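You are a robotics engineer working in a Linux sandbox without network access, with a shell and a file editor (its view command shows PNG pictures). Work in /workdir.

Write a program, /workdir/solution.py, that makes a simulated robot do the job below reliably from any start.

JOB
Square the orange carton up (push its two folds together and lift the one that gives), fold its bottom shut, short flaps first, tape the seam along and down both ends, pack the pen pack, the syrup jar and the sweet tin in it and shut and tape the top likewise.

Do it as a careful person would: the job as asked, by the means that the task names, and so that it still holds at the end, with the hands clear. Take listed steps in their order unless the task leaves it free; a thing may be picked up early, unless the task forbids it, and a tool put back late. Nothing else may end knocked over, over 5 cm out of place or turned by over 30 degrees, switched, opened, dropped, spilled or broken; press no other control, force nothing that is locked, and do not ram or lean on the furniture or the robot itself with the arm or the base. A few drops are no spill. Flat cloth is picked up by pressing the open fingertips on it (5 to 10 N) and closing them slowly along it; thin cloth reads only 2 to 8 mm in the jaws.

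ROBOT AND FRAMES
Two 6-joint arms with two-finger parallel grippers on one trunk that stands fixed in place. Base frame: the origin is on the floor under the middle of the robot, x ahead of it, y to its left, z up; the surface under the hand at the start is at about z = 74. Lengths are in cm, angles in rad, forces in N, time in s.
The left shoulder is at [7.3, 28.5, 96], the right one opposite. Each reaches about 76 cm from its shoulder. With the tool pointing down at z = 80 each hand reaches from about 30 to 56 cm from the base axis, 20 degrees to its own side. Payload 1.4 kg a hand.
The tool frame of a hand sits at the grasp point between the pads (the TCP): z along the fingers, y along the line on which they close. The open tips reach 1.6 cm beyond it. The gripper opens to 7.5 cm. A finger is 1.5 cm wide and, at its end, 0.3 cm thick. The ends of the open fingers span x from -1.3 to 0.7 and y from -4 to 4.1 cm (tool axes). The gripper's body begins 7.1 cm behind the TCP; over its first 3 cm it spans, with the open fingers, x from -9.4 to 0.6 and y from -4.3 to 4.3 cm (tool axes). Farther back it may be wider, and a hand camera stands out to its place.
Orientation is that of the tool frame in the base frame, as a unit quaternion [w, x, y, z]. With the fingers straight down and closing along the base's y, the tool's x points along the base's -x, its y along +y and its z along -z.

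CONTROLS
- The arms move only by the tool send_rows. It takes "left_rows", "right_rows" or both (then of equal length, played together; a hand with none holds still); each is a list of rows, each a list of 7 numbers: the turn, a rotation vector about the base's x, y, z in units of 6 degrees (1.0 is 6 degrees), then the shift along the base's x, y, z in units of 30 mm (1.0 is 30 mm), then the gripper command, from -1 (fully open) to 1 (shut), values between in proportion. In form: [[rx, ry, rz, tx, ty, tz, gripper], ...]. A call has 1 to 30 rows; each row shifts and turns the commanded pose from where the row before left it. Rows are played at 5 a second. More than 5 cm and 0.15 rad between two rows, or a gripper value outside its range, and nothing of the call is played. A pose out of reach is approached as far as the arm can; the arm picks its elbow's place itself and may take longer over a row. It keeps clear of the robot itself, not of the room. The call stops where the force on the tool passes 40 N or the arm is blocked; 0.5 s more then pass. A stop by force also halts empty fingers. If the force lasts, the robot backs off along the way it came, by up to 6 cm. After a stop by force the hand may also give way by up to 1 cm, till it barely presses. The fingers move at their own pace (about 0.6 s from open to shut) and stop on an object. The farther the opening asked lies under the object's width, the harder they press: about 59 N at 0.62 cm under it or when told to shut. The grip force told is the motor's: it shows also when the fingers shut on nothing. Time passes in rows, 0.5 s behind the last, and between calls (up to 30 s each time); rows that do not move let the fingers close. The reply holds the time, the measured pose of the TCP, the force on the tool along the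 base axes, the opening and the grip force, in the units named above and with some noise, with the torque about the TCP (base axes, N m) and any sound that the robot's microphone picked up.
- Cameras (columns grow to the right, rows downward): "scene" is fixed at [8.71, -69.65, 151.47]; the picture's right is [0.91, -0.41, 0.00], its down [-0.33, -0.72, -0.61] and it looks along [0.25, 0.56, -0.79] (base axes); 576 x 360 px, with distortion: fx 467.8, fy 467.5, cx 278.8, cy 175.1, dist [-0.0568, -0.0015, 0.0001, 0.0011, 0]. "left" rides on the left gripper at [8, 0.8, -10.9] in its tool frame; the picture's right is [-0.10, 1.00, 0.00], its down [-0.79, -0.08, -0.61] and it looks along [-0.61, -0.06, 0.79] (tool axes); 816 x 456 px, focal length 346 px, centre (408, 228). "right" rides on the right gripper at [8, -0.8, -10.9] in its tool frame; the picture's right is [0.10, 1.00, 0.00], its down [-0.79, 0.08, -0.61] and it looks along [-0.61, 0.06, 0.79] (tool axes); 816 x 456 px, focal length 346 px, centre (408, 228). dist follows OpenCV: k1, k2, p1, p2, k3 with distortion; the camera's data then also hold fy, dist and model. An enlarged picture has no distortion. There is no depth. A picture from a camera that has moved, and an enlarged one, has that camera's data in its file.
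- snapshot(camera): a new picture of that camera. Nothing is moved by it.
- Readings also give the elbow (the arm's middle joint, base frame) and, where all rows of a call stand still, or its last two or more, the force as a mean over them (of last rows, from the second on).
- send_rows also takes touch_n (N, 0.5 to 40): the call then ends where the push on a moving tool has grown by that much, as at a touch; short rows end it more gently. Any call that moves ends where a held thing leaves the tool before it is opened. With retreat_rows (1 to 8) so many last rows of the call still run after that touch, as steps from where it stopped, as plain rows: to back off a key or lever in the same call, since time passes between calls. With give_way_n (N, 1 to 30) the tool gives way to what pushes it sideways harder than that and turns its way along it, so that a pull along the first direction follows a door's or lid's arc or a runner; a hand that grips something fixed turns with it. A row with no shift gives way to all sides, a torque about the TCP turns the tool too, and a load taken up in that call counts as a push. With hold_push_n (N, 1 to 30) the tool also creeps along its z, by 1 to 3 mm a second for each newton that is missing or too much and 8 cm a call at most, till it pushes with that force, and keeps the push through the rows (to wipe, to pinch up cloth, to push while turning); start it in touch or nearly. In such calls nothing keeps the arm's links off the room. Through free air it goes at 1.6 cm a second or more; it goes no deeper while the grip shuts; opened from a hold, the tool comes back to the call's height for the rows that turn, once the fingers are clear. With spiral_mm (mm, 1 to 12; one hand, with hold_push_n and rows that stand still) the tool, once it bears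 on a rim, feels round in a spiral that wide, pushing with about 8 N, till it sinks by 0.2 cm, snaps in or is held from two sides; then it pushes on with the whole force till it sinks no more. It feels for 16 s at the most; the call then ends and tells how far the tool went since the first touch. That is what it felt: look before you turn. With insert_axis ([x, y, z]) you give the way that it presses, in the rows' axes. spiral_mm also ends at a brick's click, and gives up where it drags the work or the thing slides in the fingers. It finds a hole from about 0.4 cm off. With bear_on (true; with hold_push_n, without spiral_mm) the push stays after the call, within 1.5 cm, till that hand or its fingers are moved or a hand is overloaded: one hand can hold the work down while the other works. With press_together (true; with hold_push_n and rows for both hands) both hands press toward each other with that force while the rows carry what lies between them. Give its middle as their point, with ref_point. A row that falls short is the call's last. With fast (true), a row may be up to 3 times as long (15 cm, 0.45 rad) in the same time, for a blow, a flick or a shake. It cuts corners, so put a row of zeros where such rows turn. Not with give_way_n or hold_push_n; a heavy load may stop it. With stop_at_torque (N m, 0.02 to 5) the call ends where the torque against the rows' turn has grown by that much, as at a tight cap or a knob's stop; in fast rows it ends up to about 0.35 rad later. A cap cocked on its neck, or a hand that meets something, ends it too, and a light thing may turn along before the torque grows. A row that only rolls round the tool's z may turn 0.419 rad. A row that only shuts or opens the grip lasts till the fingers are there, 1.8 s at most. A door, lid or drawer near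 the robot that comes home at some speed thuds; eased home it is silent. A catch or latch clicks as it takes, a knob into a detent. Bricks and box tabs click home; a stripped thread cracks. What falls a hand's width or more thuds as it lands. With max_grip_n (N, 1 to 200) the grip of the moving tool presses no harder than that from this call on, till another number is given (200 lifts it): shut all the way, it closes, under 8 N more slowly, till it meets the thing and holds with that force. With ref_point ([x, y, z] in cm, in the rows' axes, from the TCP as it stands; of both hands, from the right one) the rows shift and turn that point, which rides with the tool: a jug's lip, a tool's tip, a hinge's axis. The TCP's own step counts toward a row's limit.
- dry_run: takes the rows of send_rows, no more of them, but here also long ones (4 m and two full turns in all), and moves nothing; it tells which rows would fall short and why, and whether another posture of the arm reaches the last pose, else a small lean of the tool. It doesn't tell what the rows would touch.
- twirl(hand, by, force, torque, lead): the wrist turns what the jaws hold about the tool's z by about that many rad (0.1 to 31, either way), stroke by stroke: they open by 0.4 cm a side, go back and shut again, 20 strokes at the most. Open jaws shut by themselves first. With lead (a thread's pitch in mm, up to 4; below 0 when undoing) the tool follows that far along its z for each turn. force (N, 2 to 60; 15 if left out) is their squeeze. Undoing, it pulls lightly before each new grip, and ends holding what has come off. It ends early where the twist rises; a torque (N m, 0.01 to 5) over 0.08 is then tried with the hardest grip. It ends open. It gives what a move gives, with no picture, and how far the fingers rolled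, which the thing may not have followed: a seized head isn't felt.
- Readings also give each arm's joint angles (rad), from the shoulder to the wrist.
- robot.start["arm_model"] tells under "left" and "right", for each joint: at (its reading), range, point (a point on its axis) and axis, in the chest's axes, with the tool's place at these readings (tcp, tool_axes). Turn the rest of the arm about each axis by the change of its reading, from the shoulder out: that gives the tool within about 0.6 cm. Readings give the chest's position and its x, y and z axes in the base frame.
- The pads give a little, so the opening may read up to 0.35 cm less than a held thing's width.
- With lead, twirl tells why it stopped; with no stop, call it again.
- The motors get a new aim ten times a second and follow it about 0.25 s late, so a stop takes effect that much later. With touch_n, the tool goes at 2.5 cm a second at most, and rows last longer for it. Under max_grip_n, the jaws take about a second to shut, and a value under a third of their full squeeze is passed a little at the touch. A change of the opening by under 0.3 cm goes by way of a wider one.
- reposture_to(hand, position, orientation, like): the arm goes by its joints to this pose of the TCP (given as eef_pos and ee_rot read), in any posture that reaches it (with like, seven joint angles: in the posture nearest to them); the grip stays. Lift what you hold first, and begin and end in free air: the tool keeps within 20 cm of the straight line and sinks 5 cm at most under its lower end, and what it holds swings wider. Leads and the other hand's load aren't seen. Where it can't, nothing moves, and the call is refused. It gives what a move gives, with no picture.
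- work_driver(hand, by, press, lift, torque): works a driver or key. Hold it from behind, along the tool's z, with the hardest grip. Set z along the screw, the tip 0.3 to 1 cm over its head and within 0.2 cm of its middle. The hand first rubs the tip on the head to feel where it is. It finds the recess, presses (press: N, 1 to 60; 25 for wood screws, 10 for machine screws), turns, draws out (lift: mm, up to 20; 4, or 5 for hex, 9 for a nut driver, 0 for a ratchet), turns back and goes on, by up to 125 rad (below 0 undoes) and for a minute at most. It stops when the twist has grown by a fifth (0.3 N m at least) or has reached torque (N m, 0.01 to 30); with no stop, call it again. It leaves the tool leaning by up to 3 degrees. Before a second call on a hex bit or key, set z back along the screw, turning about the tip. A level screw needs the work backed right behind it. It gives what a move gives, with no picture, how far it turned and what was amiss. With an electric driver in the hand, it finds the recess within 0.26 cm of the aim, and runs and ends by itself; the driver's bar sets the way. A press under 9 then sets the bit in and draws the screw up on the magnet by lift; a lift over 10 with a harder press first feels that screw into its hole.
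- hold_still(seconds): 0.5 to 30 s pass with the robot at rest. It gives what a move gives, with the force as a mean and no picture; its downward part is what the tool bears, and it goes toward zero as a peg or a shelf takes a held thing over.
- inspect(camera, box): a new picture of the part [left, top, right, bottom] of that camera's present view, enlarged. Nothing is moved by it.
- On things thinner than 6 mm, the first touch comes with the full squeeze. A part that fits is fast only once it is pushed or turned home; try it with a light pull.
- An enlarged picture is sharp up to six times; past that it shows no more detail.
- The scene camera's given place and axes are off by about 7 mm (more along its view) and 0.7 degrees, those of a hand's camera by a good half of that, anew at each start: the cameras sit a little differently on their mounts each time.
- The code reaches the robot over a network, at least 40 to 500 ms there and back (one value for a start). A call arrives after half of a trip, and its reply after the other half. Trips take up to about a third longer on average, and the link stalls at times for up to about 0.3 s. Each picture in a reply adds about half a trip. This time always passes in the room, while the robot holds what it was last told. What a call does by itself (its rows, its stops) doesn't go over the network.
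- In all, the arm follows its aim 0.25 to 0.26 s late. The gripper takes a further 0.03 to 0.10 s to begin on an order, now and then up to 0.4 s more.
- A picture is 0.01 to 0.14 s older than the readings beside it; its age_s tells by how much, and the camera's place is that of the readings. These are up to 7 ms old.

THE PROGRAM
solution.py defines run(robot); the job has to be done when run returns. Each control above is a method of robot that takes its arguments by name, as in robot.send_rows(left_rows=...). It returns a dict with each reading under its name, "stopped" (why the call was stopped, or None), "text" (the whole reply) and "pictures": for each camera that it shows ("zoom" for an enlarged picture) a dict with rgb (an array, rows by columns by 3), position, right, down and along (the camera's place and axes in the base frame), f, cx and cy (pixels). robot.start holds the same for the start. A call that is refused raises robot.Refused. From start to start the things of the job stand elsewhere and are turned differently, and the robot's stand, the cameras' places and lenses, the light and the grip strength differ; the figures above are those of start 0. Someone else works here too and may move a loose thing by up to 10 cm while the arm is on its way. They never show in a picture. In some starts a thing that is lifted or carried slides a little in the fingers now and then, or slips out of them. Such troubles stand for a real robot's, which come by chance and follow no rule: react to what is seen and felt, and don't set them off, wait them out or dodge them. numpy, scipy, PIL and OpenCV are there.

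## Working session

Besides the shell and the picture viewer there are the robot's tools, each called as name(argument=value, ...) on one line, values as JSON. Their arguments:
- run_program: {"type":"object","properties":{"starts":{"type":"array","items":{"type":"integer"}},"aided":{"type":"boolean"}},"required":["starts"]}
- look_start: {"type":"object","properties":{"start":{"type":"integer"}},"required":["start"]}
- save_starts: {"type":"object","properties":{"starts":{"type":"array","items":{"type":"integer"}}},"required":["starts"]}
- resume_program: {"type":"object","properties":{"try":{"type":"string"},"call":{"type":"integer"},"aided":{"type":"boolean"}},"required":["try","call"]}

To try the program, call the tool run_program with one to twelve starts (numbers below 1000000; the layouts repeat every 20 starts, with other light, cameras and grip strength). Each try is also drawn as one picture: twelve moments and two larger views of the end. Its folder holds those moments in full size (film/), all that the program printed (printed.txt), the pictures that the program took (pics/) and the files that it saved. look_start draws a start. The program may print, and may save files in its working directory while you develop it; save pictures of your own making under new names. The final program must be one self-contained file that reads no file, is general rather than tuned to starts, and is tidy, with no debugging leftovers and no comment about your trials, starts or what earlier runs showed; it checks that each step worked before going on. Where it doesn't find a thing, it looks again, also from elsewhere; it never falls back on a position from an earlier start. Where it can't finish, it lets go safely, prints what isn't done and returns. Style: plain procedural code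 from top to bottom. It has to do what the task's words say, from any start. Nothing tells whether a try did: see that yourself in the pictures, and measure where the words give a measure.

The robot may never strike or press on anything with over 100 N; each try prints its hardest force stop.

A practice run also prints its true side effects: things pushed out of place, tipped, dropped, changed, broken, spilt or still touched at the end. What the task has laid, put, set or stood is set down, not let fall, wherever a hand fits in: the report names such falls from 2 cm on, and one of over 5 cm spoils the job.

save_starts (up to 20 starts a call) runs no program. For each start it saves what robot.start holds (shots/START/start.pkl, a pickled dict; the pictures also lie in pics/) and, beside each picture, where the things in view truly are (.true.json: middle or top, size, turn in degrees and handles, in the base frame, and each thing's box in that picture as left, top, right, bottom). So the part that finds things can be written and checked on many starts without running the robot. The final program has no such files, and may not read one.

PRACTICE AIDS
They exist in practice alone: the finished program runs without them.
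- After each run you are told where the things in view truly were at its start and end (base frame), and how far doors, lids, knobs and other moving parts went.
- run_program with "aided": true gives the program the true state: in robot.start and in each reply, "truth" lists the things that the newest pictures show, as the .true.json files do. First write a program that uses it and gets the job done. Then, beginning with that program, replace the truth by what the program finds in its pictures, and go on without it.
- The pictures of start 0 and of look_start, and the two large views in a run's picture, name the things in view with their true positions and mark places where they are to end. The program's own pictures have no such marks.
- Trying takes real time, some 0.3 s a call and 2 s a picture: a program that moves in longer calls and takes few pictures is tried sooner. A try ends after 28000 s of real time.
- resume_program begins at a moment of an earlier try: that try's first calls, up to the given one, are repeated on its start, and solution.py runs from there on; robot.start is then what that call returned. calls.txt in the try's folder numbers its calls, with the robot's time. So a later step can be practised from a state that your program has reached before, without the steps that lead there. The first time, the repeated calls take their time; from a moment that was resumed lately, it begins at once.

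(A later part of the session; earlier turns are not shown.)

```bash
cd /workdir && cat src/2_see.py
```

```text
# ---------------------------------------------------------------- matching models to pictures

# The robot's own open fingers in the left camera's picture.
FINGERS = np.array([(135, 370), (312, 175), (325, 175), (338, 215), (338, 345), (505, 345), (484, 185), (500, 160), (545, 205), (655, 295),
                    (715, 370), (715, 456), (135, 456)])
# Middle and half width of the hue, and the least saturation.
COLOURS = {"orange": (26, 14, 0.48), "buff": (30, 14, 0.32), "red": (358, 11, 0.3), "green": (115, 35, 0.25)}
# How far a hand may be turned about its TCP (degrees) and shifted from where it is read, in the tool's axes.
HAND_ERROR = vec(2.5, 2.5, 2.5, 0.7, 0.7, 0.7)


def ramp(value, low, high):
    return np.clip((value - low) / (high - low), 0, 1)


def colour_maps(rgb):
    """How well each pixel has each colour, from 0 to 1; its hue and saturation; and whether it is part of some light print."""
    hue, saturation, value = cv2.split(cv2.cvtColor(cv2.GaussianBlur(np.float32(rgb), (0, 0), 0.8), cv2.COLOR_RGB2HSV))
    maps = {colour: ramp(np.abs(wrap(hue - middle)), width + 4, width - 2) * ramp(saturation, pale - 0.12, pale + 0.12)
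            for colour, (middle, width, pale) in COLOURS.items()}
    dark = ramp(value / (cv2.morphologyEx(value, cv2.MORPH_CLOSE, np.ones((161, 161))) + 1), 0.62, 0.35) * ramp(saturation, 0.55, 0.4)
    return {**maps, "hue": hue, "saturation": saturation, "black": cv2.morphologyEx(dark, cv2.MORPH_CLOSE, np.ones((11, 11))),
            "print": value > 1.3 * cv2.morphologyEx(value, cv2.MORPH_OPEN, np.ones((11, 11))) + 10}


def remounted(view):
    """The true place of a hand's camera on its mount, from where the open fingertips stay dark in all its pictures."""
    position, axes = view["pose"]
    tips, seen = position + np.array([(0.6, -3.9, TIP), (0.6, 3.9, TIP)]) @ axes.T, []
    expected = project(view, tips)
    for left, top in np.int32(expected) - 28:
        patch = state["brightest"][view["hand"]][top:top + 56, left:left + 56]
        rows, columns = np.nonzero(patch < np.percentile(patch, (5, 50)).mean())
        seen.append((left + columns[:15].mean(), top + rows[0]) if len(rows) else (0, 0))
    slopes = np.array([(project(view, tips + way) - expected).ravel() for way in axes.T * 0.1]).T * 10
    shift, misfit = np.linalg.lstsq(slopes, (seen - expected).ravel(), rcond=None)[:2]
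    return view["mount"] - shift * (np.linalg.norm(shift) < 1.3 and misfit[0] < 6)


def make_view(hand, picture, read, gap):
    hidden = cv2.fillPoly(np.zeros(picture["rgb"].shape[:2], np.uint8), [FINGERS], 1)
    hidden = cv2.dilate(hidden, np.ones((17, 17 + int(35 * abs(OPEN - gap)))))[:, ::SIDE[hand]]
    state["brightest"][hand] = np.maximum(state["brightest"][hand], picture["rgb"].max(axis=2) * (gap > OPEN - 0.06))
    view = {**picture, **colour_maps(picture["rgb"]), "hand": hand, "pose": as_true(hand, read), "free": hidden == 0, "error": np.zeros(6),
            "mount": (picture["position"] - read[0]) @ read[1], "frame": read[1].T @ np.column_stack([picture[key] for key in ("right", "down", "along")])}
    return {**view, "mount": remounted(view)}


def look(hand):
    picture = call("snapshot", camera=hand)["pictures"][hand]
    return make_view(hand, picture, reading(hand), opening(hand))


def project(view, points, error=None):
    """The pixels of points, allowing for the error of the hand that carries the camera."""
    position, axes = view["pose"]
    error = view["error"] if error is None else error
    local = (((points - position) @ axes - error[3:]) @ rotmat(np.radians(error[:3])) - view["mount"]) @ view["frame"]
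    return local[..., :2] / np.maximum(local[..., 2:], 1) * view["f"] + (view["cx"], view["cy"])


def sample(image, pixels):
    return cv2.remap(np.float32(image), np.float32(pixels), None, cv2.INTER_LINEAR)


def slab(middle, *edges):
    """The corners of a box with these three edges."""
    return middle + np.array(list(itertools.product((-0.5, 0.5), repeat=3))) @ np.array(edges)


def drum(middle, radius, bottom, top):
    return np.array([middle + heading(way) * radius + Z * z for way in range(0, 360, 20) for z in (bottom, top)])


def silhouette(size, parts):
    mask = np.zeros(size, np.uint8)
    for corners in parts:
        cv2.fillConvexPoly(mask, cv2.convexHull(np.int32(corners * 16)), 1, shift=4)
    return mask


def edge_misses(view, colour, corners, starts, reach):
    """Points on the outline of a projected model, as weights of its corners; their normals; and how far out the colour ends at each."""
    weights, normals = [np.zeros(len(corners))], [X[:2]]
    for first, last in zip(starts, starts[1:]):
        hull = first + cv2.convexHull(np.float32(corners[first:last]), returnPoints=False)[:, 0]
        for a, b in zip(hull, np.roll(hull, -1)):
            side = corners[b] - corners[a]
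            count = min(int(np.linalg.norm(side) / 6 + 0.6), 60)
            for share in (np.arange(count) + 0.5) / max(count, 1):
                weights.append(np.bincount([a, b], [1 - share, share], len(corners)))
                normals.append(unit(vec(side[1], -side[0])))
    weights, normals, offsets = np.array(weights), np.array(normals), np.arange(-reach - 4, reach + 5)
    lines = (weights @ corners)[:, None] + normals[:, None] * offsets[None, :, None]
    inside = cv2.morphologyEx(silhouette(view["free"].shape, np.split(corners, starts[1:-1])), cv2.MORPH_CLOSE, np.ones((5, 5)))
    free = cv2.erode(np.uint8(sample(view["free"], lines) > 0.99), np.ones((1, 7)))
    keep = (sample(inside, lines)[:, reach + 6] < 0.5) & (free[:, reach + 4] > 0)
    steps = cv2.filter2D(sample(view[colour], lines), -1, np.float32([[1, 1, 2, 2, 0, -2, -2, -1, -1]]) / 6) * free
    best = offsets[np.argmax(steps * (1 - 0.5 * np.abs(offsets) / reach), axis=1)]
    near = np.maximum(steps, 0) ** 3 * (np.abs(offsets - best[:, None]) <= 2)
    misses = np.where(near.max(axis=1) > 0.25 ** 3, near @ offsets / (near.sum(axis=1) + 1e-9) + 0.8, 999)
    return weights[keep], normals[keep], misses[keep]


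def fit(views, colour, shape, guess, spread, slack=1.0):
    """Lays the outline of a model on the edges of its colour, changing its values and the errors of the hands by no more than it must.

    The values are x, y, yaw and the arguments of shape, which gives the model's parts.
    Returns a score for comparing fits, the share of the visible outline that matches, the values and the errors.
    """
    def corners(values):
        return np.vstack(shape(*values[3:])) @ turn(Z, values[2]).T + vec(*values[:2], TABLE)

    size, starts = len(guess), np.cumsum([0] + [len(part) for part in shape(*guess[3:])])
    prior = np.concatenate([guess] + [view["error"] for view in views])
    values, spreads = prior, np.concatenate([spread] + [HAND_ERROR * slack] * len(views))
    for reach in (40, 40, 25, 25, 15, 10, 6, 4):
        nudged = [values, *(values + np.eye(len(values)) * 0.01)]
        points = [corners(v[:size]) for v in nudged[:size + 1]]
        points += points[:1] * (len(values) - size)
        rows, wanted, hits = [np.diag(1 / spreads)], [(prior - values) / spreads], []
        for k, view in enumerate(views):
            drawn = np.array([project(view, p, v[size + 6 * k:][:6]) for v, p in zip(nudged, points)])
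            weights, normals, misses = edge_misses(view, colour, drawn[0], starts, reach)
            trust = (misses < 999) / (1 + (misses * 2.5 / reach) ** 2) / (1.5 + reach / 5)
            rows.append(np.einsum("psk,sk,s->sp", weights @ (drawn[1:] - drawn[0]) * 100, normals, trust))
            wanted.append(misses * trust)
            hits.extend(np.abs(misses) < 2.5)
            view["drawn"] = weights @ drawn[0], misses
        values = values + np.linalg.lstsq(np.vstack(rows), np.concatenate(wanted), rcond=None)[0]
    share = sum(hits) / (len(hits) + 3)
    return share * sum(hits) ** 0.4, share, values[:size], values[size:].reshape(-1, 6)


def table_grid(height):
    return np.dstack(np.meshgrid(np.arange(8, 76, 0.5), np.arange(-90, 50, 0.5), TABLE + height))


def likely_places(views, colour, parts, yaws):
    """The few (x, y, yaw) at which a plan of the table, drawn from the views, looks most like the plan of the parts."""
    grid = table_grid(np.mean([part[:, 2].mean() for part in parts]))
    shown, lacking = (np.max([sample(np.abs(level - view[colour]) * view["free"], project(view, grid)) for view in views], axis=0) for level in (0, 1))
    shown, likeness = shown * (1 - lacking), []
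    for yaw in yaws:
        plan = silhouette((101, 101), [(part @ turn(Z, yaw).T)[:, :2] * 2 + 50 for part in parts])
        ring = cv2.dilate(plan, np.ones((11, 11))) - cv2.dilate(plan, np.ones((5, 5)))
        likeness.append(cv2.filter2D(shown - lacking / 2, -1, plan / plan.sum(), borderType=cv2.BORDER_CONSTANT)
                        + cv2.filter2D(lacking / 2 - shown, -1, ring / ring.sum(), borderType=cv2.BORDER_CONSTANT))
    likeness, places = np.array(likeness), []
    for _ in range(3):
        k, *cell = np.unravel_index(likeness.argmax(), likeness.shape)
        places.append(vec(*grid[tuple(cell)][:2], yaws[k]))
        likeness[np.ix_(np.abs(wrap(np.array(yaws) - yaws[k])) < 30)] -= 9 * (np.linalg.norm((grid - places[-1])[..., :2], axis=2) < 6)
    return places


# ---------------------------------------------------------------- finding things

def looking(target, way, dip, distance):
    """The pose in which the hand's camera sees the target between the open fingers, looking towards the heading way and down by dip."""
    axes = slant(way, 62 - dip, way)
    return target - (heading(way) * cos(dip) - Z * sin(dip)) * distance - axes @ vec(8, 0, -10.9), axes


# The two cameras see the work place from either side, and the right one its far end; the survey poses overlook the whole table.
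WATCH = {"left": looking(WORK_PLACE + Z * 84, -55, 36, 47), "right": looking(WORK_PLACE + Z * 85.5, 50, 37, 46)}
FAR_WATCH = {"right": looking(vec(48, -3, 82), 100, 20, 28)}
SURVEYS = [{"left": looking(vec(46, 2, TABLE), -40, 47, 54), "right": looking(vec(44, -32, TABLE), 25, 44, 50)},
           {"left": looking(vec(42, 8, TABLE), 10, 55, 42), "right": looking(vec(42, -70, TABLE), -40, 47, 54)},
           {"left": looking(vec(34, 8, TABLE), 20, 55, 42), "right": looking(vec(38, -58, TABLE), -10, 55, 42)},
           {"left": looking(vec(28, 4, TABLE), -70, 55, 40), "right": looking(vec(28, -58, TABLE), -70, 55, 40)}]
# The share of a thing that has to match for it to be recognised, and for it to be seen plainly.
RECOGNISED, PLAIN = 0.52, 0.75
# For each good: its colour, its part of that colour from its middle, and the turn after which it looks the same again.
MODELS = {"pen pack": ("black", slab(0, X * 13, Y * 4.5, Z * 2.2), 180),
          "syrup jar": ("red", drum(0, 2.4, 0.6, 1.9), 10),
          "sweet tin": ("green", drum(0, 2.6, -1.4, 1.4), 10)}
# The gun's parts, each with its label: the side plate (0), the red handle (1), the red hub (2), the buff roll of tape and roller (3).
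GUN_PARTS = [(0, np.array([(x, y, -2.8) for x, y in ((1.9, -1.3), (1.9, 4), (11.7, 4.5), (19.7, -2.6), (19.4, -3.4))])),
             (1, np.vstack([slab(X * -3.1, X * 13, Y * width, Z * height) for width, height in ((2.1, 2.2), (1.1, 3.3))])),
             (2, drum(GUN_ROLL, 3.7, 2.5, 2.6)), (2, drum(GUN_ROLL, 3.7, -2.6, -2.5)),
             (3, drum(GUN_ROLL, 5.3, -2.4, 2.4)), (3, drum(GUN_ROLLER, 1.4, -2.4, 2.4))]


def carton_parts(posture, shear, flaps):
    """The carton's panels, from its middle on the table and with its seam along x."""
    if posture == "flat":
        return [slab(Z * 0.4, X * 26.2, Y * 35.9 - Z * 0.2, Z * 0.7)]
    standing = posture in RIM
    long, short = (X * 10.68, heading(90 - shear) * 7.68) if standing else (turn(X, shear) @ Z * 10.68, Y * 7.68)
    axis, parts = Z if standing else -X, []
    middle = {"inverted": Z * 13.1, "upright": Z * 5.9, "tube": (long + 0.2) * Z, "on end": vec(3.5, 0, 10.9)}[posture]
    for wall, reach, span in (("far", long, short), ("near", -long, short), ("left", short, long), ("right", -short, long)):
        out = unit(reach - unit(span) * (reach @ unit(span)))
        half = 5.55 + WALLS[wall][2]
        parts.append(slab(middle + reach / 2 + out * 0.09, span * 2 - unit(span) * 0.36, axis * half * 2, reach + out * 0.18))
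        for end, angle in ((1, flaps[wall] * standing), (-1, 90 * (posture in ("on end", "upright")))):
            way = axis * end * cos(angle) - out * sin(angle)
            parts.append(slab(middle + reach + axis * end * half + way * 3.78, span * 2 - unit(span) * 0.7, way * 7.55, np.cross(way, unit(span)) * 0.35))
    return parts


def spot(along, across, height):
    """A point given from the middle of the carton: along its seam, to the left of it, and over the floor."""
    return carton["centre"] + turn(Z, carton["seam"]) @ vec(along, across, height)


def carton_shape(posture):
    return lambda shear, left, right: carton_parts(posture, shear, {**carton, "left": left, "right": right})


def carton_values():
    return vec(*carton["centre"][:2], carton["seam"], carton["shear"], *[45 * max(round(carton[hand] / 45), 0) for hand in HANDS])


def best_fit(views, colour, shape, guesses, spread, slack=1.0):
    return max((fit(views, colour, shape, guess, spread, slack) for guess in guesses), key=lambda match: match[0], default=(0, 0, None, None))


def match_carton(views, postures):
    """Notes the carton's posture, place and form, and the hands' errors, if its outline is found in the views."""
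    matches = {}
    for posture in postures:
        known, shape = carton_values(), carton_shape(posture)
        places = likely_places(views, "orange", shape(0, *known[4:]), range(-80, 50, 10))
        guesses = [known] + [np.r_[place, shear, known[4:]] for place, shear in ((places[0], 12), (places[0], -5), (places[1], 0))]
        matches[posture] = best_fit(views, "orange", shape, guesses, vec(5, 5, 15, 10, 20, 20))
    posture = max(matches, key=lambda posture: matches[posture][0])
    _, share, (x, y, seam, shear, left, right), errors = matches[posture]
    DEV["share"] = " ".join(f"{p[:2]}{m[1]:.2f}" for p, m in matches.items())
    if share >= 0.65:
        carton.update(posture=posture, centre=vec(x, y, 0), seam=seam, shear=shear, left=left, right=right)
        state["sightings"] = 1 if posture == "flat" else state["sightings"] + 1
        for view, error in zip(views, errors):
            view["error"] = error
            calibrate(view["hand"], error[:3] * (share > 0.8) * 1.3 / (state["sightings"] + 0.3))
    return share >= 0.65


def locate_carton(*postures):
    """Finds the carton with both cameras and returns their views; if postures are given, it may be in any of them."""
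    for poses in ([SURVEYS[0], WATCH] if carton["posture"] == "flat" else [WATCH, SURVEYS[0]]) * 2:
        settle(poses)
        views = [look(hand) for hand in HANDS]
        if match_carton(views, postures or [carton["posture"]]):
            return views
    raise Defeat("the carton is not to be seen in a posture that can be worked on")


def aligned(view):
    """The view, with its hand's error put right by the carton if enough of that shows."""
    score, share, _, errors = fit([view], "orange", carton_shape(carton["posture"]), carton_values(), np.full(6, 0.01))
    return {**view, "error": errors[0]} if share > 0.65 and score > 3.5 else view


def sighted(hand, along):
    """Where a hand that is close by sees the middle of the carton's rim at a station: how far along and across from where it is noted.

    The hand's own error drops out of this. The view is returned too.
    """
    view, rim = look(hand), RIM[carton["posture"]]
    _, share, (x, y, seam, *_), (error,) = fit([view], "orange", carton_shape(carton["posture"]), carton_values(), vec(1.5, 1.5, 4, 4, 6, 6), 0.5)
    position, axes = view["pose"]
    seen = vec(x, y, rim) + heading(seam) * along - position - axes @ error[3:]
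    offset = (position + seen @ rotmat(axes @ np.radians(error[:3])) - spot(along, 0, rim)) @ turn(Z, carton["seam"])
    print("sight", hand[0], share, offset)
    if share < 0.5:
        return 0, 0, view
    return *offset[:2], {**view, "error": np.r_[error[:3], axes[2] * (axes[2] @ error[3:])]}


def flap_edge(view, end):
    """How far to the left of its noted place a hand sees the fluted edge of the standing long flap on its own side, near one end."""
    shifts = np.arange(-4, 4, 0.05)
    stations = [(along * end, 7.1) for along in np.arange(3, 9.5, 0.05)]
    brightness = np.log(carton_samples(view, "rgb", stations, 7.8 * SIDE[view["hand"]] + shifts)[..., 0] + 20)
    ripple = np.convolve(np.median(np.abs(brightness[6:] - brightness[:-6]), axis=0), np.ones(7) / 7, "same")
    print("edge", shifts[ripple.argmax()], ripple.max())
    return shifts[ripple.argmax()] * (ripple.max() > 0.2)


def noted(name):
    return [things[name][0] + Z * things[name][1]] if name in things else []


def in_reach(hand, place):
    return np.linalg.norm((place - shoulder(hand))[:2]) < 76


def size_of(name, keel):
    length, width, height = GOODS[name]
    return (length, height, width) if keel == 90 else (length, width, height)


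def fit_good(view, name, keel):
    """A score for comparing fits, the share of a good's outline that is found in the view, and its (x, y, yaw).

    A fit counts for less if most of it is out of sight, if it is plain black without any print, or if it has keeled over.
    """
    colour, part, period = MODELS[name]
    parts, period = [part @ turn(X, keel).T + Z * size_of(name, keel)[2] / 2], 360 if keel == 90 else period
    fits = [(0, 0, None)]
    for guess in noted(name) + [place for place in likely_places([view], colour, parts, range(0, period, 15)) if in_reach("left", place)]:
        score, share, (x, y, yaw), _ = fit([view], colour, lambda: parts, guess, vec(3, 3, 15), 0.4)
        corners = np.float32(project(view, parts[0] @ turn(Z, yaw).T + vec(x, y, TABLE)))
        covered = view["print"][view["free"] & (silhouette(view["free"].shape, [corners]) > 0)]
        shown, printed = len(covered) / cv2.contourArea(cv2.convexHull(corners)), covered.sum() / (len(covered) + 1)
        trust = min(0.5 + shown, 1) * (min(0.6 + 8 * printed, 1) if colour == "black" else 1)
        DEV.setdefault("feat", {})[x] = shown, printed
        fits.append((score * trust * (0.85 if keel else 1), share * trust, vec(x, y, wrap(yaw, period))))
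    return max(fits, key=lambda match: match[0])


def gun_cover(view, colours, keel, values):
    """How many pixels the handle, the hub and the tape of a gun at these (x, y, yaw) would cover, and how many of them have the right colour."""
    position, axes = gun_frame(values * (1, 1, 0), values[2], keel)
    eye, labels = (view["position"] - position) @ axes, np.zeros(colours[0].shape, np.uint8)
    for label, corners in sorted(GUN_PARTS, key=lambda part: (round(part[1][:, 2].mean(), 1) * eye[2], -np.linalg.norm(part[1].mean(axis=0) - eye))):
        cv2.fillConvexPoly(labels, cv2.convexHull(np.int32(project(view, position + corners @ axes.T) * 8)), label, shift=4)
    covers = [(labels == label) & view["free"][::2, ::2] for label in (1, 2, 3)]
    return np.array([(np.count_nonzero(cover), np.count_nonzero(cover & colour)) for cover, colour in zip(covers, colours)]).T


def gun_guesses(view):
    """The (x, y, yaw) at which the gun was last noted, and those at which a large red patch would be its handle or its hub."""
    _, _, sizes, patches = cv2.connectedComponentsWithStats(cv2.erode(np.uint8(view["red"] > 0.4), np.ones((5, 5))))
    grid = table_grid(4).reshape(-1, 3)
    points = [grid[np.linalg.norm(project(view, grid) - patch, axis=1).argmin()] for patch in patches[np.argsort(-sizes[:, cv2.CC_STAT_AREA])[1:5]]]
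    return noted(GUN) + [vec(*(point - turn(Z, yaw) @ part)[:2], yaw)
                         for point in points if in_reach("right", point) for part in (X * -3.5, GUN_ROLL) for yaw in range(0, 360, 12)]


def fit_gun(view, keel):
    """A score for comparing fits, the share of the gun's colours that is found in the view, and its (x, y, yaw)."""
    def misfit(values):
        covered, matching = gun_cover(view, colours, keel, values)
        return (covered * (0.2, 0.15, 0.1) - matching) / np.sqrt(covered + 50) @ (1.2, 1, 0.5)

    colours, simplex = [view[colour][::2, ::2] > 0.4 for colour in ("red", "red", "buff")], np.vstack([np.diag([2, 2, 8]), np.zeros(3)])
    fits = [minimize(misfit, guess, method="Nelder-Mead", options={"initial_simplex": guess + simplex, "xatol": 0.1, "fatol": 2})
            for guess in sorted(gun_guesses(view), key=misfit)[:3]]
    if not fits:
        return 0, 0, None
    best = min(fits, key=lambda match: match.fun)
    covered, matching = gun_cover(view, colours, keel, best.x)
    doubt = covered[0] * vec(0, 0.2, 0.2)
    return -best.fun, min((matching + doubt) / (covered + doubt + 15) + (0, 0.3, 0.4)), vec(*best.x[:2], wrap(best.x[2]))


def match_thing(view, name, least):
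    """Notes where a thing lies, and which way up, if at least this share of it is found in the view. Returns the share."""
    fits = {keel: fit_gun(view, keel) if name == GUN else fit_good(view, name, keel) for keel in ((0, 90, 180) if name in fallen else (0,))}
    keel = max(fits, key=lambda keel: fits[keel][0])
    _, share, values = fits[keel]
    DEV["share"] = f"{share:.2f}" + f" k{keel}" * bool(keel); DEV["fits"] = fits
    if share >= least:
        things[name], keels[name] = (values * (1, 1, 0), values[2]), keel
    return share


def look_closely(hand, name):
    return match_thing(look(hand), name, RECOGNISED) >= RECOGNISED


def find(*names):
    """Looks for loose things from one place after another, and keeps the best sight of each. The right hand looks for the gun."""
    shares = dict.fromkeys(names, 0)
    for enough, poses in itertools.product((PLAIN, RECOGNISED), SURVEYS):
        missing = {name: HANDS[name == GUN] for name in names if shares[name] < enough}
        settle({hand: poses[hand] for hand in missing.values()})
        views = {hand: aligned(look(hand)) for hand in HANDS if hand in missing.values()}
        for name, hand in missing.items():
            shares[name] = max(shares[name], match_thing(views[hand], name, max(shares[name], RECOGNISED)))
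    if min(shares.values()) < RECOGNISED:
        raise Defeat(f"the {min(shares, key=shares.get)} cannot be found")


def carton_samples(view, key, stations, acrosses):
    """One of a view's maps at stations (along the seam, over the shut top), a row for each, and at these distances to the left of the seam."""
    top = RIM[carton["posture"]] + 0.45
    return sample(view[key], project(view, np.array([[spot(along, across, top + rise) for across in acrosses] for along, rise in stations])))


def roller_seen(view):
    """Where the gun's roller hangs behind the far wall: to the left of the seam, and over the top. Its tape is yellower than the card."""
    rises, acrosses = np.arange(-2, 7, 0.1), np.arange(-8, 8, 0.1)
    hue, orange = (carton_samples(view, key, [(12, rise) for rise in rises], acrosses) for key in ("hue", "orange"))
    tape = (np.abs(hue - np.median(view["hue"][view["orange"] > 0.9]) - 5.5) < 3) * orange * (rises > -0.5)[:, None]
    pattern = np.full((29, 65), -0.5)
    pattern[6:, 8:-8] = 1
    likeness = cv2.filter2D(cv2.morphologyEx(tape, cv2.MORPH_CLOSE, np.ones((9, 1))), -1, pattern / (pattern > 0).sum(), borderType=cv2.BORDER_CONSTANT)
    row, column = np.unravel_index(likeness.argmax(), likeness.shape)
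    DEV["share"] = likeness.max()
    if likeness.max() < 0.25:
        raise Trouble("the gun's roller is not to be seen over the seam")
    return vec(acrosses[column], rises[row] - 0.3)


def tape_shows(view, stations):
    """Whether the seam is yellower or, where the tape shines, paler than the card beside it, at each station."""
    yellower, richer = (np.median(carton_samples(view, key, stations, np.linspace(-1.5, 1.5, 7)), axis=1)
                        - np.median(carton_samples(view, key, stations, (-5.5, -5, -4.5, -4, 4, 4.5, 5, 5.5)), axis=1) for key in ("hue", "saturation"))
    DEV.setdefault("yellower", []).append("".join(str(int(np.clip(round(v), 0, 9))) for v in np.maximum(yellower, 0) - 15 * richer))
    return np.maximum(yellower, 0) - 15 * richer > 2.5
```

```bash
cd /workdir && cat src/1_arm.py
```

```text
"""Erects a flat carton, tapes its bottom, packs three goods and tapes its top.

Lengths are in cm and forces in N; angles are in degrees, joint angles in rad. A pose is a pair (position, axes) of a TCP.
The arms are soft, so a push is made by commanding a pose as far beyond the contact as the joints will give.
"""
import itertools
import re
from contextlib import suppress

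import cv2
import numpy as np
from scipy.optimize import minimize
from scipy.spatial.transform import Rotation

X, Y, Z = np.eye(3)
TABLE = 74.0
HANDS = ("left", "right")
SIDE = {"left": 1, "right": -1}

LOW = np.array([-2.58, -1.536, 0.035, -1.536, 0.035, -2.059])
HIGH = np.array([2.58, 2.059, 3.054, 1.536, 3.107, 2.059])
STIFFNESS = np.array([8000, 8000, 8000, 1000, 1000, 1000])
UPPER_ARM, FOREARM, CRANK = 26.4, np.hypot(24.5, 6.0), np.arctan2(6.0, 24.5)
WRIST_TO_TCP = np.array([4.4, 0, 16.63])
TIP, OPEN = 1.6, 7.5

# Both hands and the tape gun reach every side of a carton that stands here with its seam at this heading.
WORK_PLACE, WORK_SEAM = np.array([40.5, 1.0, 0.0]), -26.0
FLAT_PLACE = np.array([38.0, -10.0, 0.0])
# Half length, half width and height of the room that the carton takes in each posture.
BULK = {"flat": (13, 18, 1.3), "tube": (13, 9, 21.5), "inverted": (11, 8, 26.2), "on end": (10, 8, 21.5), "upright": (11, 8, 19)}
# Height of the hinges of the upper long flaps.
RIM = {"inverted": 92.65, "upright": 85.45}
# Each wall's heading from the seam, its distance from the middle and the height of its flap's hinge over the rim.
WALLS = {"far": (0, 10.6, -0.35), "near": (180, 10.6, -0.35), "left": (90, 7.8, 0), "right": (-90, 7.8, 0)}
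# Length, width and height.
GOODS = {"pen pack": (13.0, 4.5, 2.2), "syrup jar": (4.8, 4.8, 3.8), "sweet tin": (5.2, 5.2, 2.8)}
# The gun's frame lies where its handle is gripped: x towards the nose, z up when it lies on the table.
GUN, GUN_WEIGHT = "tape gun", 4.3
GUN_ROLL, GUN_ROLLER, GUN_MASS = np.array([9.1, 2.85, 0]), np.array([19.9, -3.0, 0]), np.array([8.0, 1.7, 0])
NO_BALLS = np.zeros((0, 4))

state = {}
carton = {}
# The (place, yaw) of each loose thing, the angle by which it has keeled over, and those that may have fallen.
things = {}
keels = dict.fromkeys([*GOODS, GUN], 0)
fallen = set()
# How far each arm's joints and its shoulder truly are from where the readings put them.
joint_errors = dict.fromkeys(HANDS, np.zeros(6))
shoulder_errors = dict.fromkeys(HANDS, np.zeros(3))


class Trouble(Exception):
    """A step did not work, and may be tried again."""


class Defeat(Exception):
    """The job cannot be finished."""


# ---------------------------------------------------------------- geometry

def vec(*values):
    return np.array(values, float)


def unit(v):
    return v / np.linalg.norm(v)


def sin(degrees):
    return np.sin(np.radians(degrees))


def cos(degrees):
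    return np.cos(np.radians(degrees))


def heading(degrees):
    return vec(cos(degrees), sin(degrees), 0)


def bearing(v):
    return np.degrees(np.arctan2(v[1], v[0]))


def wrap(degrees, period=360):
    return (degrees + period / 2) % period - period / 2


def spin(axis, angle):
    """The turn by an angle in rad about a unit axis."""
    x, y, z = axis
    cross = np.array([[0, -z, y], [z, 0, -x], [-y, x, 0]])
    return np.eye(3) + np.sin(angle) * cross + (1 - np.cos(angle)) * cross @ cross


def turn(axis, degrees):
    return spin(axis, np.radians(degrees))


def rotvec(axes):
    return Rotation.from_matrix(axes).as_rotvec()


def rotmat(v):
    return Rotation.from_rotvec(v).as_matrix()


def down(yaw):
    """Tool axes with the fingers down and the camera on the side away from the heading yaw."""
    return turn(Z, yaw) @ np.diag([-1.0, 1.0, -1.0])


def slant(way, lean, yaw):
    """The axes down(yaw), leant so that the fingers point towards the heading way."""
    return turn(heading(way + 90), -lean) @ down(yaw)


def tip_at(point, axes):
    return point - axes[:, 2] * TIP, axes


def shifted(pose, shift):
    return pose[0] + shift, pose[1]


def gun_frame(place, yaw, keel):
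    """The gun's frame when it rests on the table keeled over by an angle: 0 is flat, 90 on its roll of tape and 180 upside down."""
    pitch, height = (np.interp(keel, (0, 25, 90, 180), values) for values in ((0, 12, 21, 4), (2.9, 3.8, 4.6, 2.4)))
    return place + Z * (TABLE + height), turn(Z, yaw) @ turn(Y, -pitch) @ turn(X, -keel)


# ---------------------------------------------------------------- the arms

def other(hand):
    return HANDS[hand == "left"]


def shoulder(hand):
    return vec(6, 30 * SIDE[hand], 96) + shoulder_errors[hand]


def chain(hand, readings):
    """The elbow, the end of the forearm and the pose at these joint angles."""
    q = readings + joint_errors[hand]
    swivel = spin(Z, q[0])
    elbow = shoulder(hand) + swivel @ (2 * X + spin(Y, q[1])[:, 2] * UPPER_ARM)
    forearm = elbow + swivel @ spin(Y, q[1] + q[2] - CRANK)[:, 2] * FOREARM
    wrist = swivel @ spin(Y, q[1] + q[2] + q[3])
    axes = wrist @ spin(X, q[4] - np.pi / 2) @ spin(Z, q[5])
    return elbow, forearm, (forearm + wrist[:, 2] * 7.4 + axes @ WRIST_TO_TCP, axes)


def pose_of(hand, q):
    return chain(hand, q)[2]


def joints_for(hand, pose):
    wrist = pose[0] - pose[1] @ WRIST_TO_TCP - shoulder(hand)
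    swivel = np.arctan2(wrist[1], wrist[0])
    axes = spin(Z, -swivel) @ pose[1]
    pitch = (np.arctan2(axes[0, 2], axes[2, 2]) + 1) % (2 * np.pi) - 1
    out, up = np.hypot(*wrist[:2]) - 2 - 7.4 * np.sin(pitch), wrist[2] - 7.4 * np.cos(pitch)
    stretch = (out ** 2 + up ** 2 - UPPER_ARM ** 2 - FOREARM ** 2) / (2 * UPPER_ARM * FOREARM)
    bend = np.arccos(np.clip(stretch, -1, 1))
    lift = np.arctan2(out, up) - np.arctan2(FOREARM * np.sin(bend), UPPER_ARM + FOREARM * np.cos(bend))
    return vec(swivel, lift, bend + CRANK - np.sqrt(2 * max(stretch - 1, 0)), pitch - lift - bend - CRANK,
               np.arccos(np.clip(axes[1, 2], -1, 1)), np.arctan2(axes[1, 0], axes[1, 1])) - joint_errors[hand]


def leeway(hand, pose):
    """How far (rad) the arm is from a joint's end or from full stretch; below 0 the pose is out of reach."""
    q = joints_for(hand, pose)
    return min((q - LOW).min(), (HIGH - q).min(), q[2] - CRANK - 0.15)


def bent(hand, pose, change):
    """What becomes of a pose if the joint angles change by so much."""
    q = joints_for(hand, pose)
    (position, axes), (moved, turned) = pose_of(hand, q), pose_of(hand, q + change)
    return pose[0] + moved - position, turned @ axes.T @ pose[1]


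def as_read(hand, pose):
    return shifted(bent(hand, pose, -joint_errors[hand]), -shoulder_errors[hand])


def as_true(hand, pose):
    return bent(hand, shifted(pose, shoulder_errors[hand]), joint_errors[hand])


def calibrate(hand, twist):
    """Puts a twist (degrees, tool axes) by which the hand is seen to be off down to the joints of its wrist.

    The readings are right about the place of a hand that points straight down in front of its shoulder.
    """
    q, commanded = joints_for(hand, measured(hand)), as_read(hand, state["pose"][hand])
    home = vec(45, 30 * SIDE[hand], 85), down(0)
    hinges = spin(Z, -q[5]) @ np.column_stack([spin(X, np.pi / 2 - q[4]) @ Y, X, Z])
    joint_errors[hand] = np.clip(joint_errors[hand] + np.r_[0, 0, 0, np.linalg.solve(hinges, np.radians(twist))], -0.14, 0.14)
    shoulder_errors[hand] = shoulder_errors[hand] + home[0] - as_true(hand, home)[0]
    state["pose"][hand] = as_true(hand, commanded)


def eased(hand, pose):
    """The pose, with the fingers pitched outwards a little if that is what it takes to reach it."""
    hinge = spin(Z, joints_for(hand, pose)[0]) @ Y
    trials = ((pose[0], turn(hinge, -pitch) @ pose[1]) for pitch in range(13))
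    return next((trial for trial in trials if leeway(hand, trial) > 0.03), pose)


def loaded(hand, pose, *loads):
    """The pose to command so that the soft arm stands at pose while it exerts these (force, point) loads."""
    q = joints_for(hand, pose)
    position, axes = pose_of(hand, q)
    torque = np.zeros(6)
    for joint, nudge in enumerate(np.eye(6) * 1e-4):
        moved, turned = pose_of(hand, q + nudge)
        for force, point in loads:
            torque[joint] += force @ (moved - position + (turned - axes) @ axes.T @ (point - pose[0])) * 1e4
    return bent(hand, pose, np.clip(q + torque / STIFFNESS, LOW, HIGH) - q)


def pushing(hand, point, axes, force):
    """A step that holds the fingertips at a point while they push with a force."""
    return {hand: loaded(hand, tip_at(point, axes), (force, point))}


def hand_balls(pose, gap):
    """Balls (x, y, z, radius) that cover the fingers, the gripper, its camera and the wrist."""
    balls = [(8, 0, -10.9, 2.2), (4, 0, -12, 1.2), (-4.4, 0, -11, 4), (-4.4, 0, -17, 5)]
    for side in (-1, 1):
        balls += [(0, side * (gap / 2 + 0.2), 1, 0.6), (-0.5, side * (gap / 2 + 0.5), -1.5, 1.1), (-1.5, side * (gap / 2 + 0.8), -4.5, 2),
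                  (-0.7, side * 3, -8.4, 1.8), (-8.1, side * 3, -8.4, 1.8)]
    return placed(np.array(balls), pose)


def placed(balls, pose):
    return np.c_[pose[0] + balls[:, :3] @ pose[1].T, balls[:, 3]]


def arm_balls(hand, q):
    elbow, forearm, pose = chain(hand, q)
    links = [(*(elbow + (forearm - elbow) * k / 3), 5.5) for k in range(4)]
    return np.vstack([hand_balls(pose, state["gap"][hand]), placed(state["load"][hand], pose), links])


def ball_gaps(balls, others):
    return (np.linalg.norm(balls[:, None, :3] - others[None, :, :3], axis=2) - others[None, :, 3]).min(axis=1, initial=99) - balls[:, 3]


def box_gaps(balls, centre, half, axes=np.eye(3)):
    beyond = np.abs((balls[:, :3] - centre) @ axes) - half
    return np.linalg.norm(np.maximum(beyond, 0), axis=1) + np.minimum(beyond.max(axis=1), 0) - balls[:, 3]


def carton_gaps(balls):
    return box_gaps(balls, carton["centre"] + Z * TABLE, BULK[carton["posture"]], turn(Z, carton["seam"]))


def clearances(balls, others):
    """How far each ball is from what lies on the table, the robot's plate and mast, the back of the table, the carton and other balls."""
    return np.array([balls[:, 2] - balls[:, 3] - TABLE - 4,
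                     box_gaps(balls, vec(0, 0, 90), vec(15, 45, 2)),
                     box_gaps(balls, vec(-10, 0, 120), vec(8, 10, 40)),
                     box_gaps(balls, vec(66, -25, 86), vec(2, 38, 17), turn(Y, 36)),
                     carton_gaps(balls),
                     ball_gaps(balls, others) - 1])


# ---------------------------------------------------------------- moving

def call(control, **arguments):
    try:
        reply = getattr(state["robot"], control)(**arguments)
    except state["robot"].Refused as refusal:
        raise Trouble(f"{control} was refused: {refusal}")
    if "left_eef_pos" in reply:
        state["reply"] = reply
    state["heard"] += str(reply.get("heard", ""))
    return reply


def reading(hand):
    return vec(*state["reply"][hand + "_eef_pos"]), Rotation.from_quat(np.roll(state["reply"][hand + "_ee_rot"], -1)).as_matrix()


def measured(hand):
    return as_true(hand, reading(hand))


def fingertip(hand):
    position, axes = measured(hand)
    return position + axes[:, 2] * TIP


def opening(hand):
    return state["reply"][hand + "_finger_gap"]


def between(a, b, share):
    return a[0] + (b[0] - a[0]) * share, rotmat(rotvec(b[1] @ a[1].T) * share) @ a[1]


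def apart(a, b):
    """The distance and the angle (rad) between two poses."""
    return vec(np.linalg.norm(b[0] - a[0]), np.linalg.norm(rotvec(b[1] @ a[1].T)))


def play(paths, **options):
    """Sends one call of rows, each a (pose, gap), and keeps track of the commanded poses."""
    rows, before = {}, dict(state["pose"])
    for hand, path in paths.items():
        poses = [as_read(hand, before[hand])] + [as_read(hand, pose) for pose, _ in path]
        rows[hand + "_rows"] = [np.r_[rotvec(b[1] @ a[1].T) / np.radians(6), (b[0] - a[0]) / 3, 1 - 2 * gap / OPEN].tolist()
                                for a, b, (_, gap) in zip(poses, poses[1:], path)]
    reply = call("send_rows", **rows, **options)
    for hand, path in paths.items():
        state["pose"][hand], state["gap"][hand] = path[-1]
    short = [text for key, text in reply.items() if "out of reach" in key]
    if reply["stopped"] or short:
        for hand in paths:
            state["pose"][hand] = measured(hand)
            state["adrift"].add(hand)
        if not reply["stopped"]:
            row, lack = int(re.search(r"\d+", short[0]).group()), max(map(float, re.findall(r"([\d.]+) cm", short[0])), default=0)
            for hand, path in paths.items():
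                start, end = path[row - 2][0] if row > 1 else before[hand], path[row - 1][0]
                halted = any(key.startswith(hand) and "out of reach" in key for key in reply)
                state["pose"][hand] = between(end, start, halted * min(lack / (apart(start, end)[0] + 0.01), 1))
        raise Trouble(reply["stopped"] or short[0])


def move(*steps, gaps=None, pace=2.0, **options):
    """Moves along straight lines through steps, each a dict of poses by hand, at pace cm a row.

    gaps gives by hand the opening of the fingers, or a list of openings, one for each step.
    """
    last = dict(state["pose"])
    paths = {hand: [] for hand in HANDS if any(hand in step for step in steps)}
    openings = {hand: np.broadcast_to((gaps or {}).get(hand, state["gap"][hand]), len(steps)) for hand in paths}
    for k, wanted in enumerate(steps):
        step = {hand: eased(hand, pose) for hand, pose in wanted.items()}
        count = int(max((apart(last[hand], pose) / (pace, min(0.05 * pace, 0.14))).max() for hand, pose in step.items())) + 1
        for hand, path in paths.items():
            path += [(between(last[hand], step.get(hand, last[hand]), (i + 1) / count), openings[hand][k]) for i in range(count)]
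        last.update(step)
    for hand, path in paths.items():
        if min(leeway(hand, pose) for pose, _ in path) < min(leeway(hand, state["pose"][hand]), 0) - 0.03:
            raise Trouble(f"the {hand} hand cannot reach that far")
    for first in range(0, max(len(path) for path in paths.values()), 30):
        play({hand: path[first:first + 30] for hand, path in paths.items()}, **options)


def set_fingers(hand, gap, squeeze=200):
    call("send_rows", **{hand + "_rows": [[0] * 6 + [1 - 2 * gap / OPEN]] * 2}, max_grip_n=squeeze)
    state["gap"][hand] = gap


def joint_path(hand, *corners):
    """Joint angles along straight lines through the corners, a row apart; a loaded hand goes slower."""
    path, row = [], vec(4.4, 0.13) * (0.75 if len(state["load"][hand]) else 1)
    for a, b in zip(corners, corners[1:]):
        poses = [pose_of(hand, q) for q in np.linspace(a, b, 5)]
        count = 4 * max((apart(*pair) / row).max() for pair in zip(poses, poses[1:]))
        path += list(np.linspace(a, b, int(count) + 2)[1:])
    return path


def plan(hand, joints, goal):
    """A path of joint angles that keeps clear of things: straight if it can be, else by way of the best of many detours."""
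    start = joints[hand]
    others = np.vstack([arm_balls(other(hand), joints[other(hand)]), [(*shoulder(h), 3) for h in HANDS]])
    ends = [clearances(arm_balls(hand, q), others) for q in (start, goal)]

    def intrusion(path):
        total = 0
        for q in path:
            wanted = np.minimum(4, np.minimum(ends[0] + 6 * np.abs(q - start).max(), ends[1] + 6 * np.abs(q - goal).max()))
            total += ((wanted - clearances(arm_balls(hand, q), others)).max(axis=1, initial=0) ** 2).sum()
            total += 50 * (np.abs(joints_for(hand, pose_of(hand, q)) - q).max() > 0.01)
        return total

    random = np.random.default_rng(0)
    via, best = (start + goal) / 2, joint_path(hand, start, goal)
    least = intrusion(best)
    for _ in range(150):
        if least < 1:
            break
        trial = np.clip(via + random.normal(size=6) * random.uniform(0.05, 0.45), LOW + vec(0.1, 0.3, 0.5, 0.1, 0.1, 0.1), HIGH - 0.1)
        path = joint_path(hand, start, trial, goal)
        depth = intrusion(path)
        if depth + 0.2 * len(path) < least + 0.2 * len(best):
            via, best, least = trial, path, depth
    return best


def travel(step, gaps=None):
    """Takes the hands through free air to their poses: together if they keep clear of each other, else in turn."""
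    paths, joints = {}, {hand: joints_for(hand, state["pose"][hand]) for hand in HANDS}
    for hand, wanted in step.items():
        pose = eased(hand, wanted)
        if leeway(hand, pose) < -0.02:
            raise Trouble(f"the {hand} hand cannot reach that far")
        paths[hand] = plan(hand, joints, joints_for(hand, pose))
        joints[hand] = paths[hand][-1]
    rows = [{hand: path[min(k, len(path) - 1)] for hand, path in paths.items()} for k in range(max(map(len, paths.values())))]
    if len(paths) == 2:
        room = [ball_gaps(*[arm_balls(hand, q) for hand, q in row.items()]).min() for row in rows]
        if min(room) < min(8, room[0], room[-1]):
            rows = [{hand: q} for hand, path in paths.items() for q in path]
    move(*[{hand: pose_of(hand, q) for hand, q in row.items()} for row in rows], gaps=gaps, pace=4.8)


def settle(step):
    """Travels with open hands to poses away from the work; after a stop, this also puts the commanded poses right."""
    pending = {hand: pose for hand, pose in step.items() if apart(state["pose"][hand], pose).max() > 0.01 or state["gap"][hand] < OPEN}
    if pending:
        travel(pending, gaps=dict.fromkeys(pending, OPEN))
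    for hand in state["adrift"] & set(step):
        position, axes = as_read(hand, state["pose"][hand])
        call("reposture_to", hand=hand, position=position.tolist(), orientation=np.roll(Rotation.from_matrix(axes).as_quat(), 1).tolist())
        state["adrift"].remove(hand)
```

```bash
cd /workdir && ls; ls runs* 2>/dev/null | tail -20; cat mk; cat lg; cat dev/creases.py
```

```text
dev
lg
mk
mkfinal
pics
py
runs
sheet
shots
solution.py
src
start0
v
087_start57
088_start43
088_start46
088_start52
088_start58
089_start43
089_start52
089_start58
090_start60
090_start61
090_start64
090_start65
090_start66
090_start71
090_start72
090_start75
090_start76
090_start77
090_start78
090_start79
#!/usr/bin/env python3
# mk [run:mark ...]: experiment() from stdin -> solution.py
import sys,glob,pickle,base64,ast,os
res={}
for a in sys.argv[1:]:
    r,k=a.split(':');f=glob.glob('/workdir/runs/%s*/log.pkl'%r)[0]
    m=pickle.load(open(f,'rb'))['marks'][k]
    res[a]=base64.b64encode(m).decode();print(f.split('/')[-2],'resume at call',pickle.loads(m)['n'])
fs=sorted(glob.glob('/workdir/src/*.py'))+['/workdir/dev/harness.py']+['/workdir/dev/watch.py']
s=''.join(open(f).read() for f in fs)+'\nRESUME=%r\n'%res+sys.stdin.read()
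ast.parse(s);open('/workdir/solution.py','w').write(s)
#!/bin/bash
# lg run keep-regex [from-call] [to-call]
cd /workdir; n=${1:-$(ls runs | sort -n | tail -1 | cut -d_ -f1)}
for d in runs/${n}*; do echo "#### ${d#runs/}"; awk -v a=${3:-0} -v b=${4:-99999} '$1>=a && $1<=b' $d/log.txt | grep -E "==|EXC|${2:-Trouble}" | sed "s/'//g; s/  */ /g; s/\[ /[/g; s/Trouble while trying to/T:/; s/(the readings.*//; s/; the commanded pose.*//; s/ [0-9]*s ..:..:..//; s/^\([0-9]*\) == \(.*\)/#\2@\1/; s/ the / /g" | tr '\n' '|'; echo; tail -n 4 $d/printed.txt; done; date
import glob,re,sys
for d in sorted(x for a in sys.argv[1:] for x in glob.glob('/workdir/runs/%s*/log.txt'%a)):
    out=[];cur=None;sh='?'
    for l in open(d):
        n,t=l.strip().split(None,1)
        if t.startswith('== 10'): out.append('TOP')
        if t.startswith('folded'):
            f=t.split()[1:];cur=f"n{len(f)}f{max(int(x.split('/')[1].rstrip('t')) for x in f)}";crease=False
        elif cur and t.startswith('edge'): cur+=' e'+t.split()[1];crease=True
        elif cur and t.startswith('pinched'): cur+=' p'+'/'.join('%.1f'%float(x) for x in t.split()[1:3])+'/%.0f'%float(t.split()[3])
        elif cur and t.startswith('Trouble'): cur+=' X'
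        elif cur and re.match('upr|inv',t):
            m=re.search(r'\] -?\d+ -?\d+(.*)',t.split('E')[-1])
            if crease: out.append(cur+(m.group(1) if m and 'E' in t else ''))
            cur=None
    print(d.split('/')[-2].replace('start',''),' | '.join(out[:8]))
```

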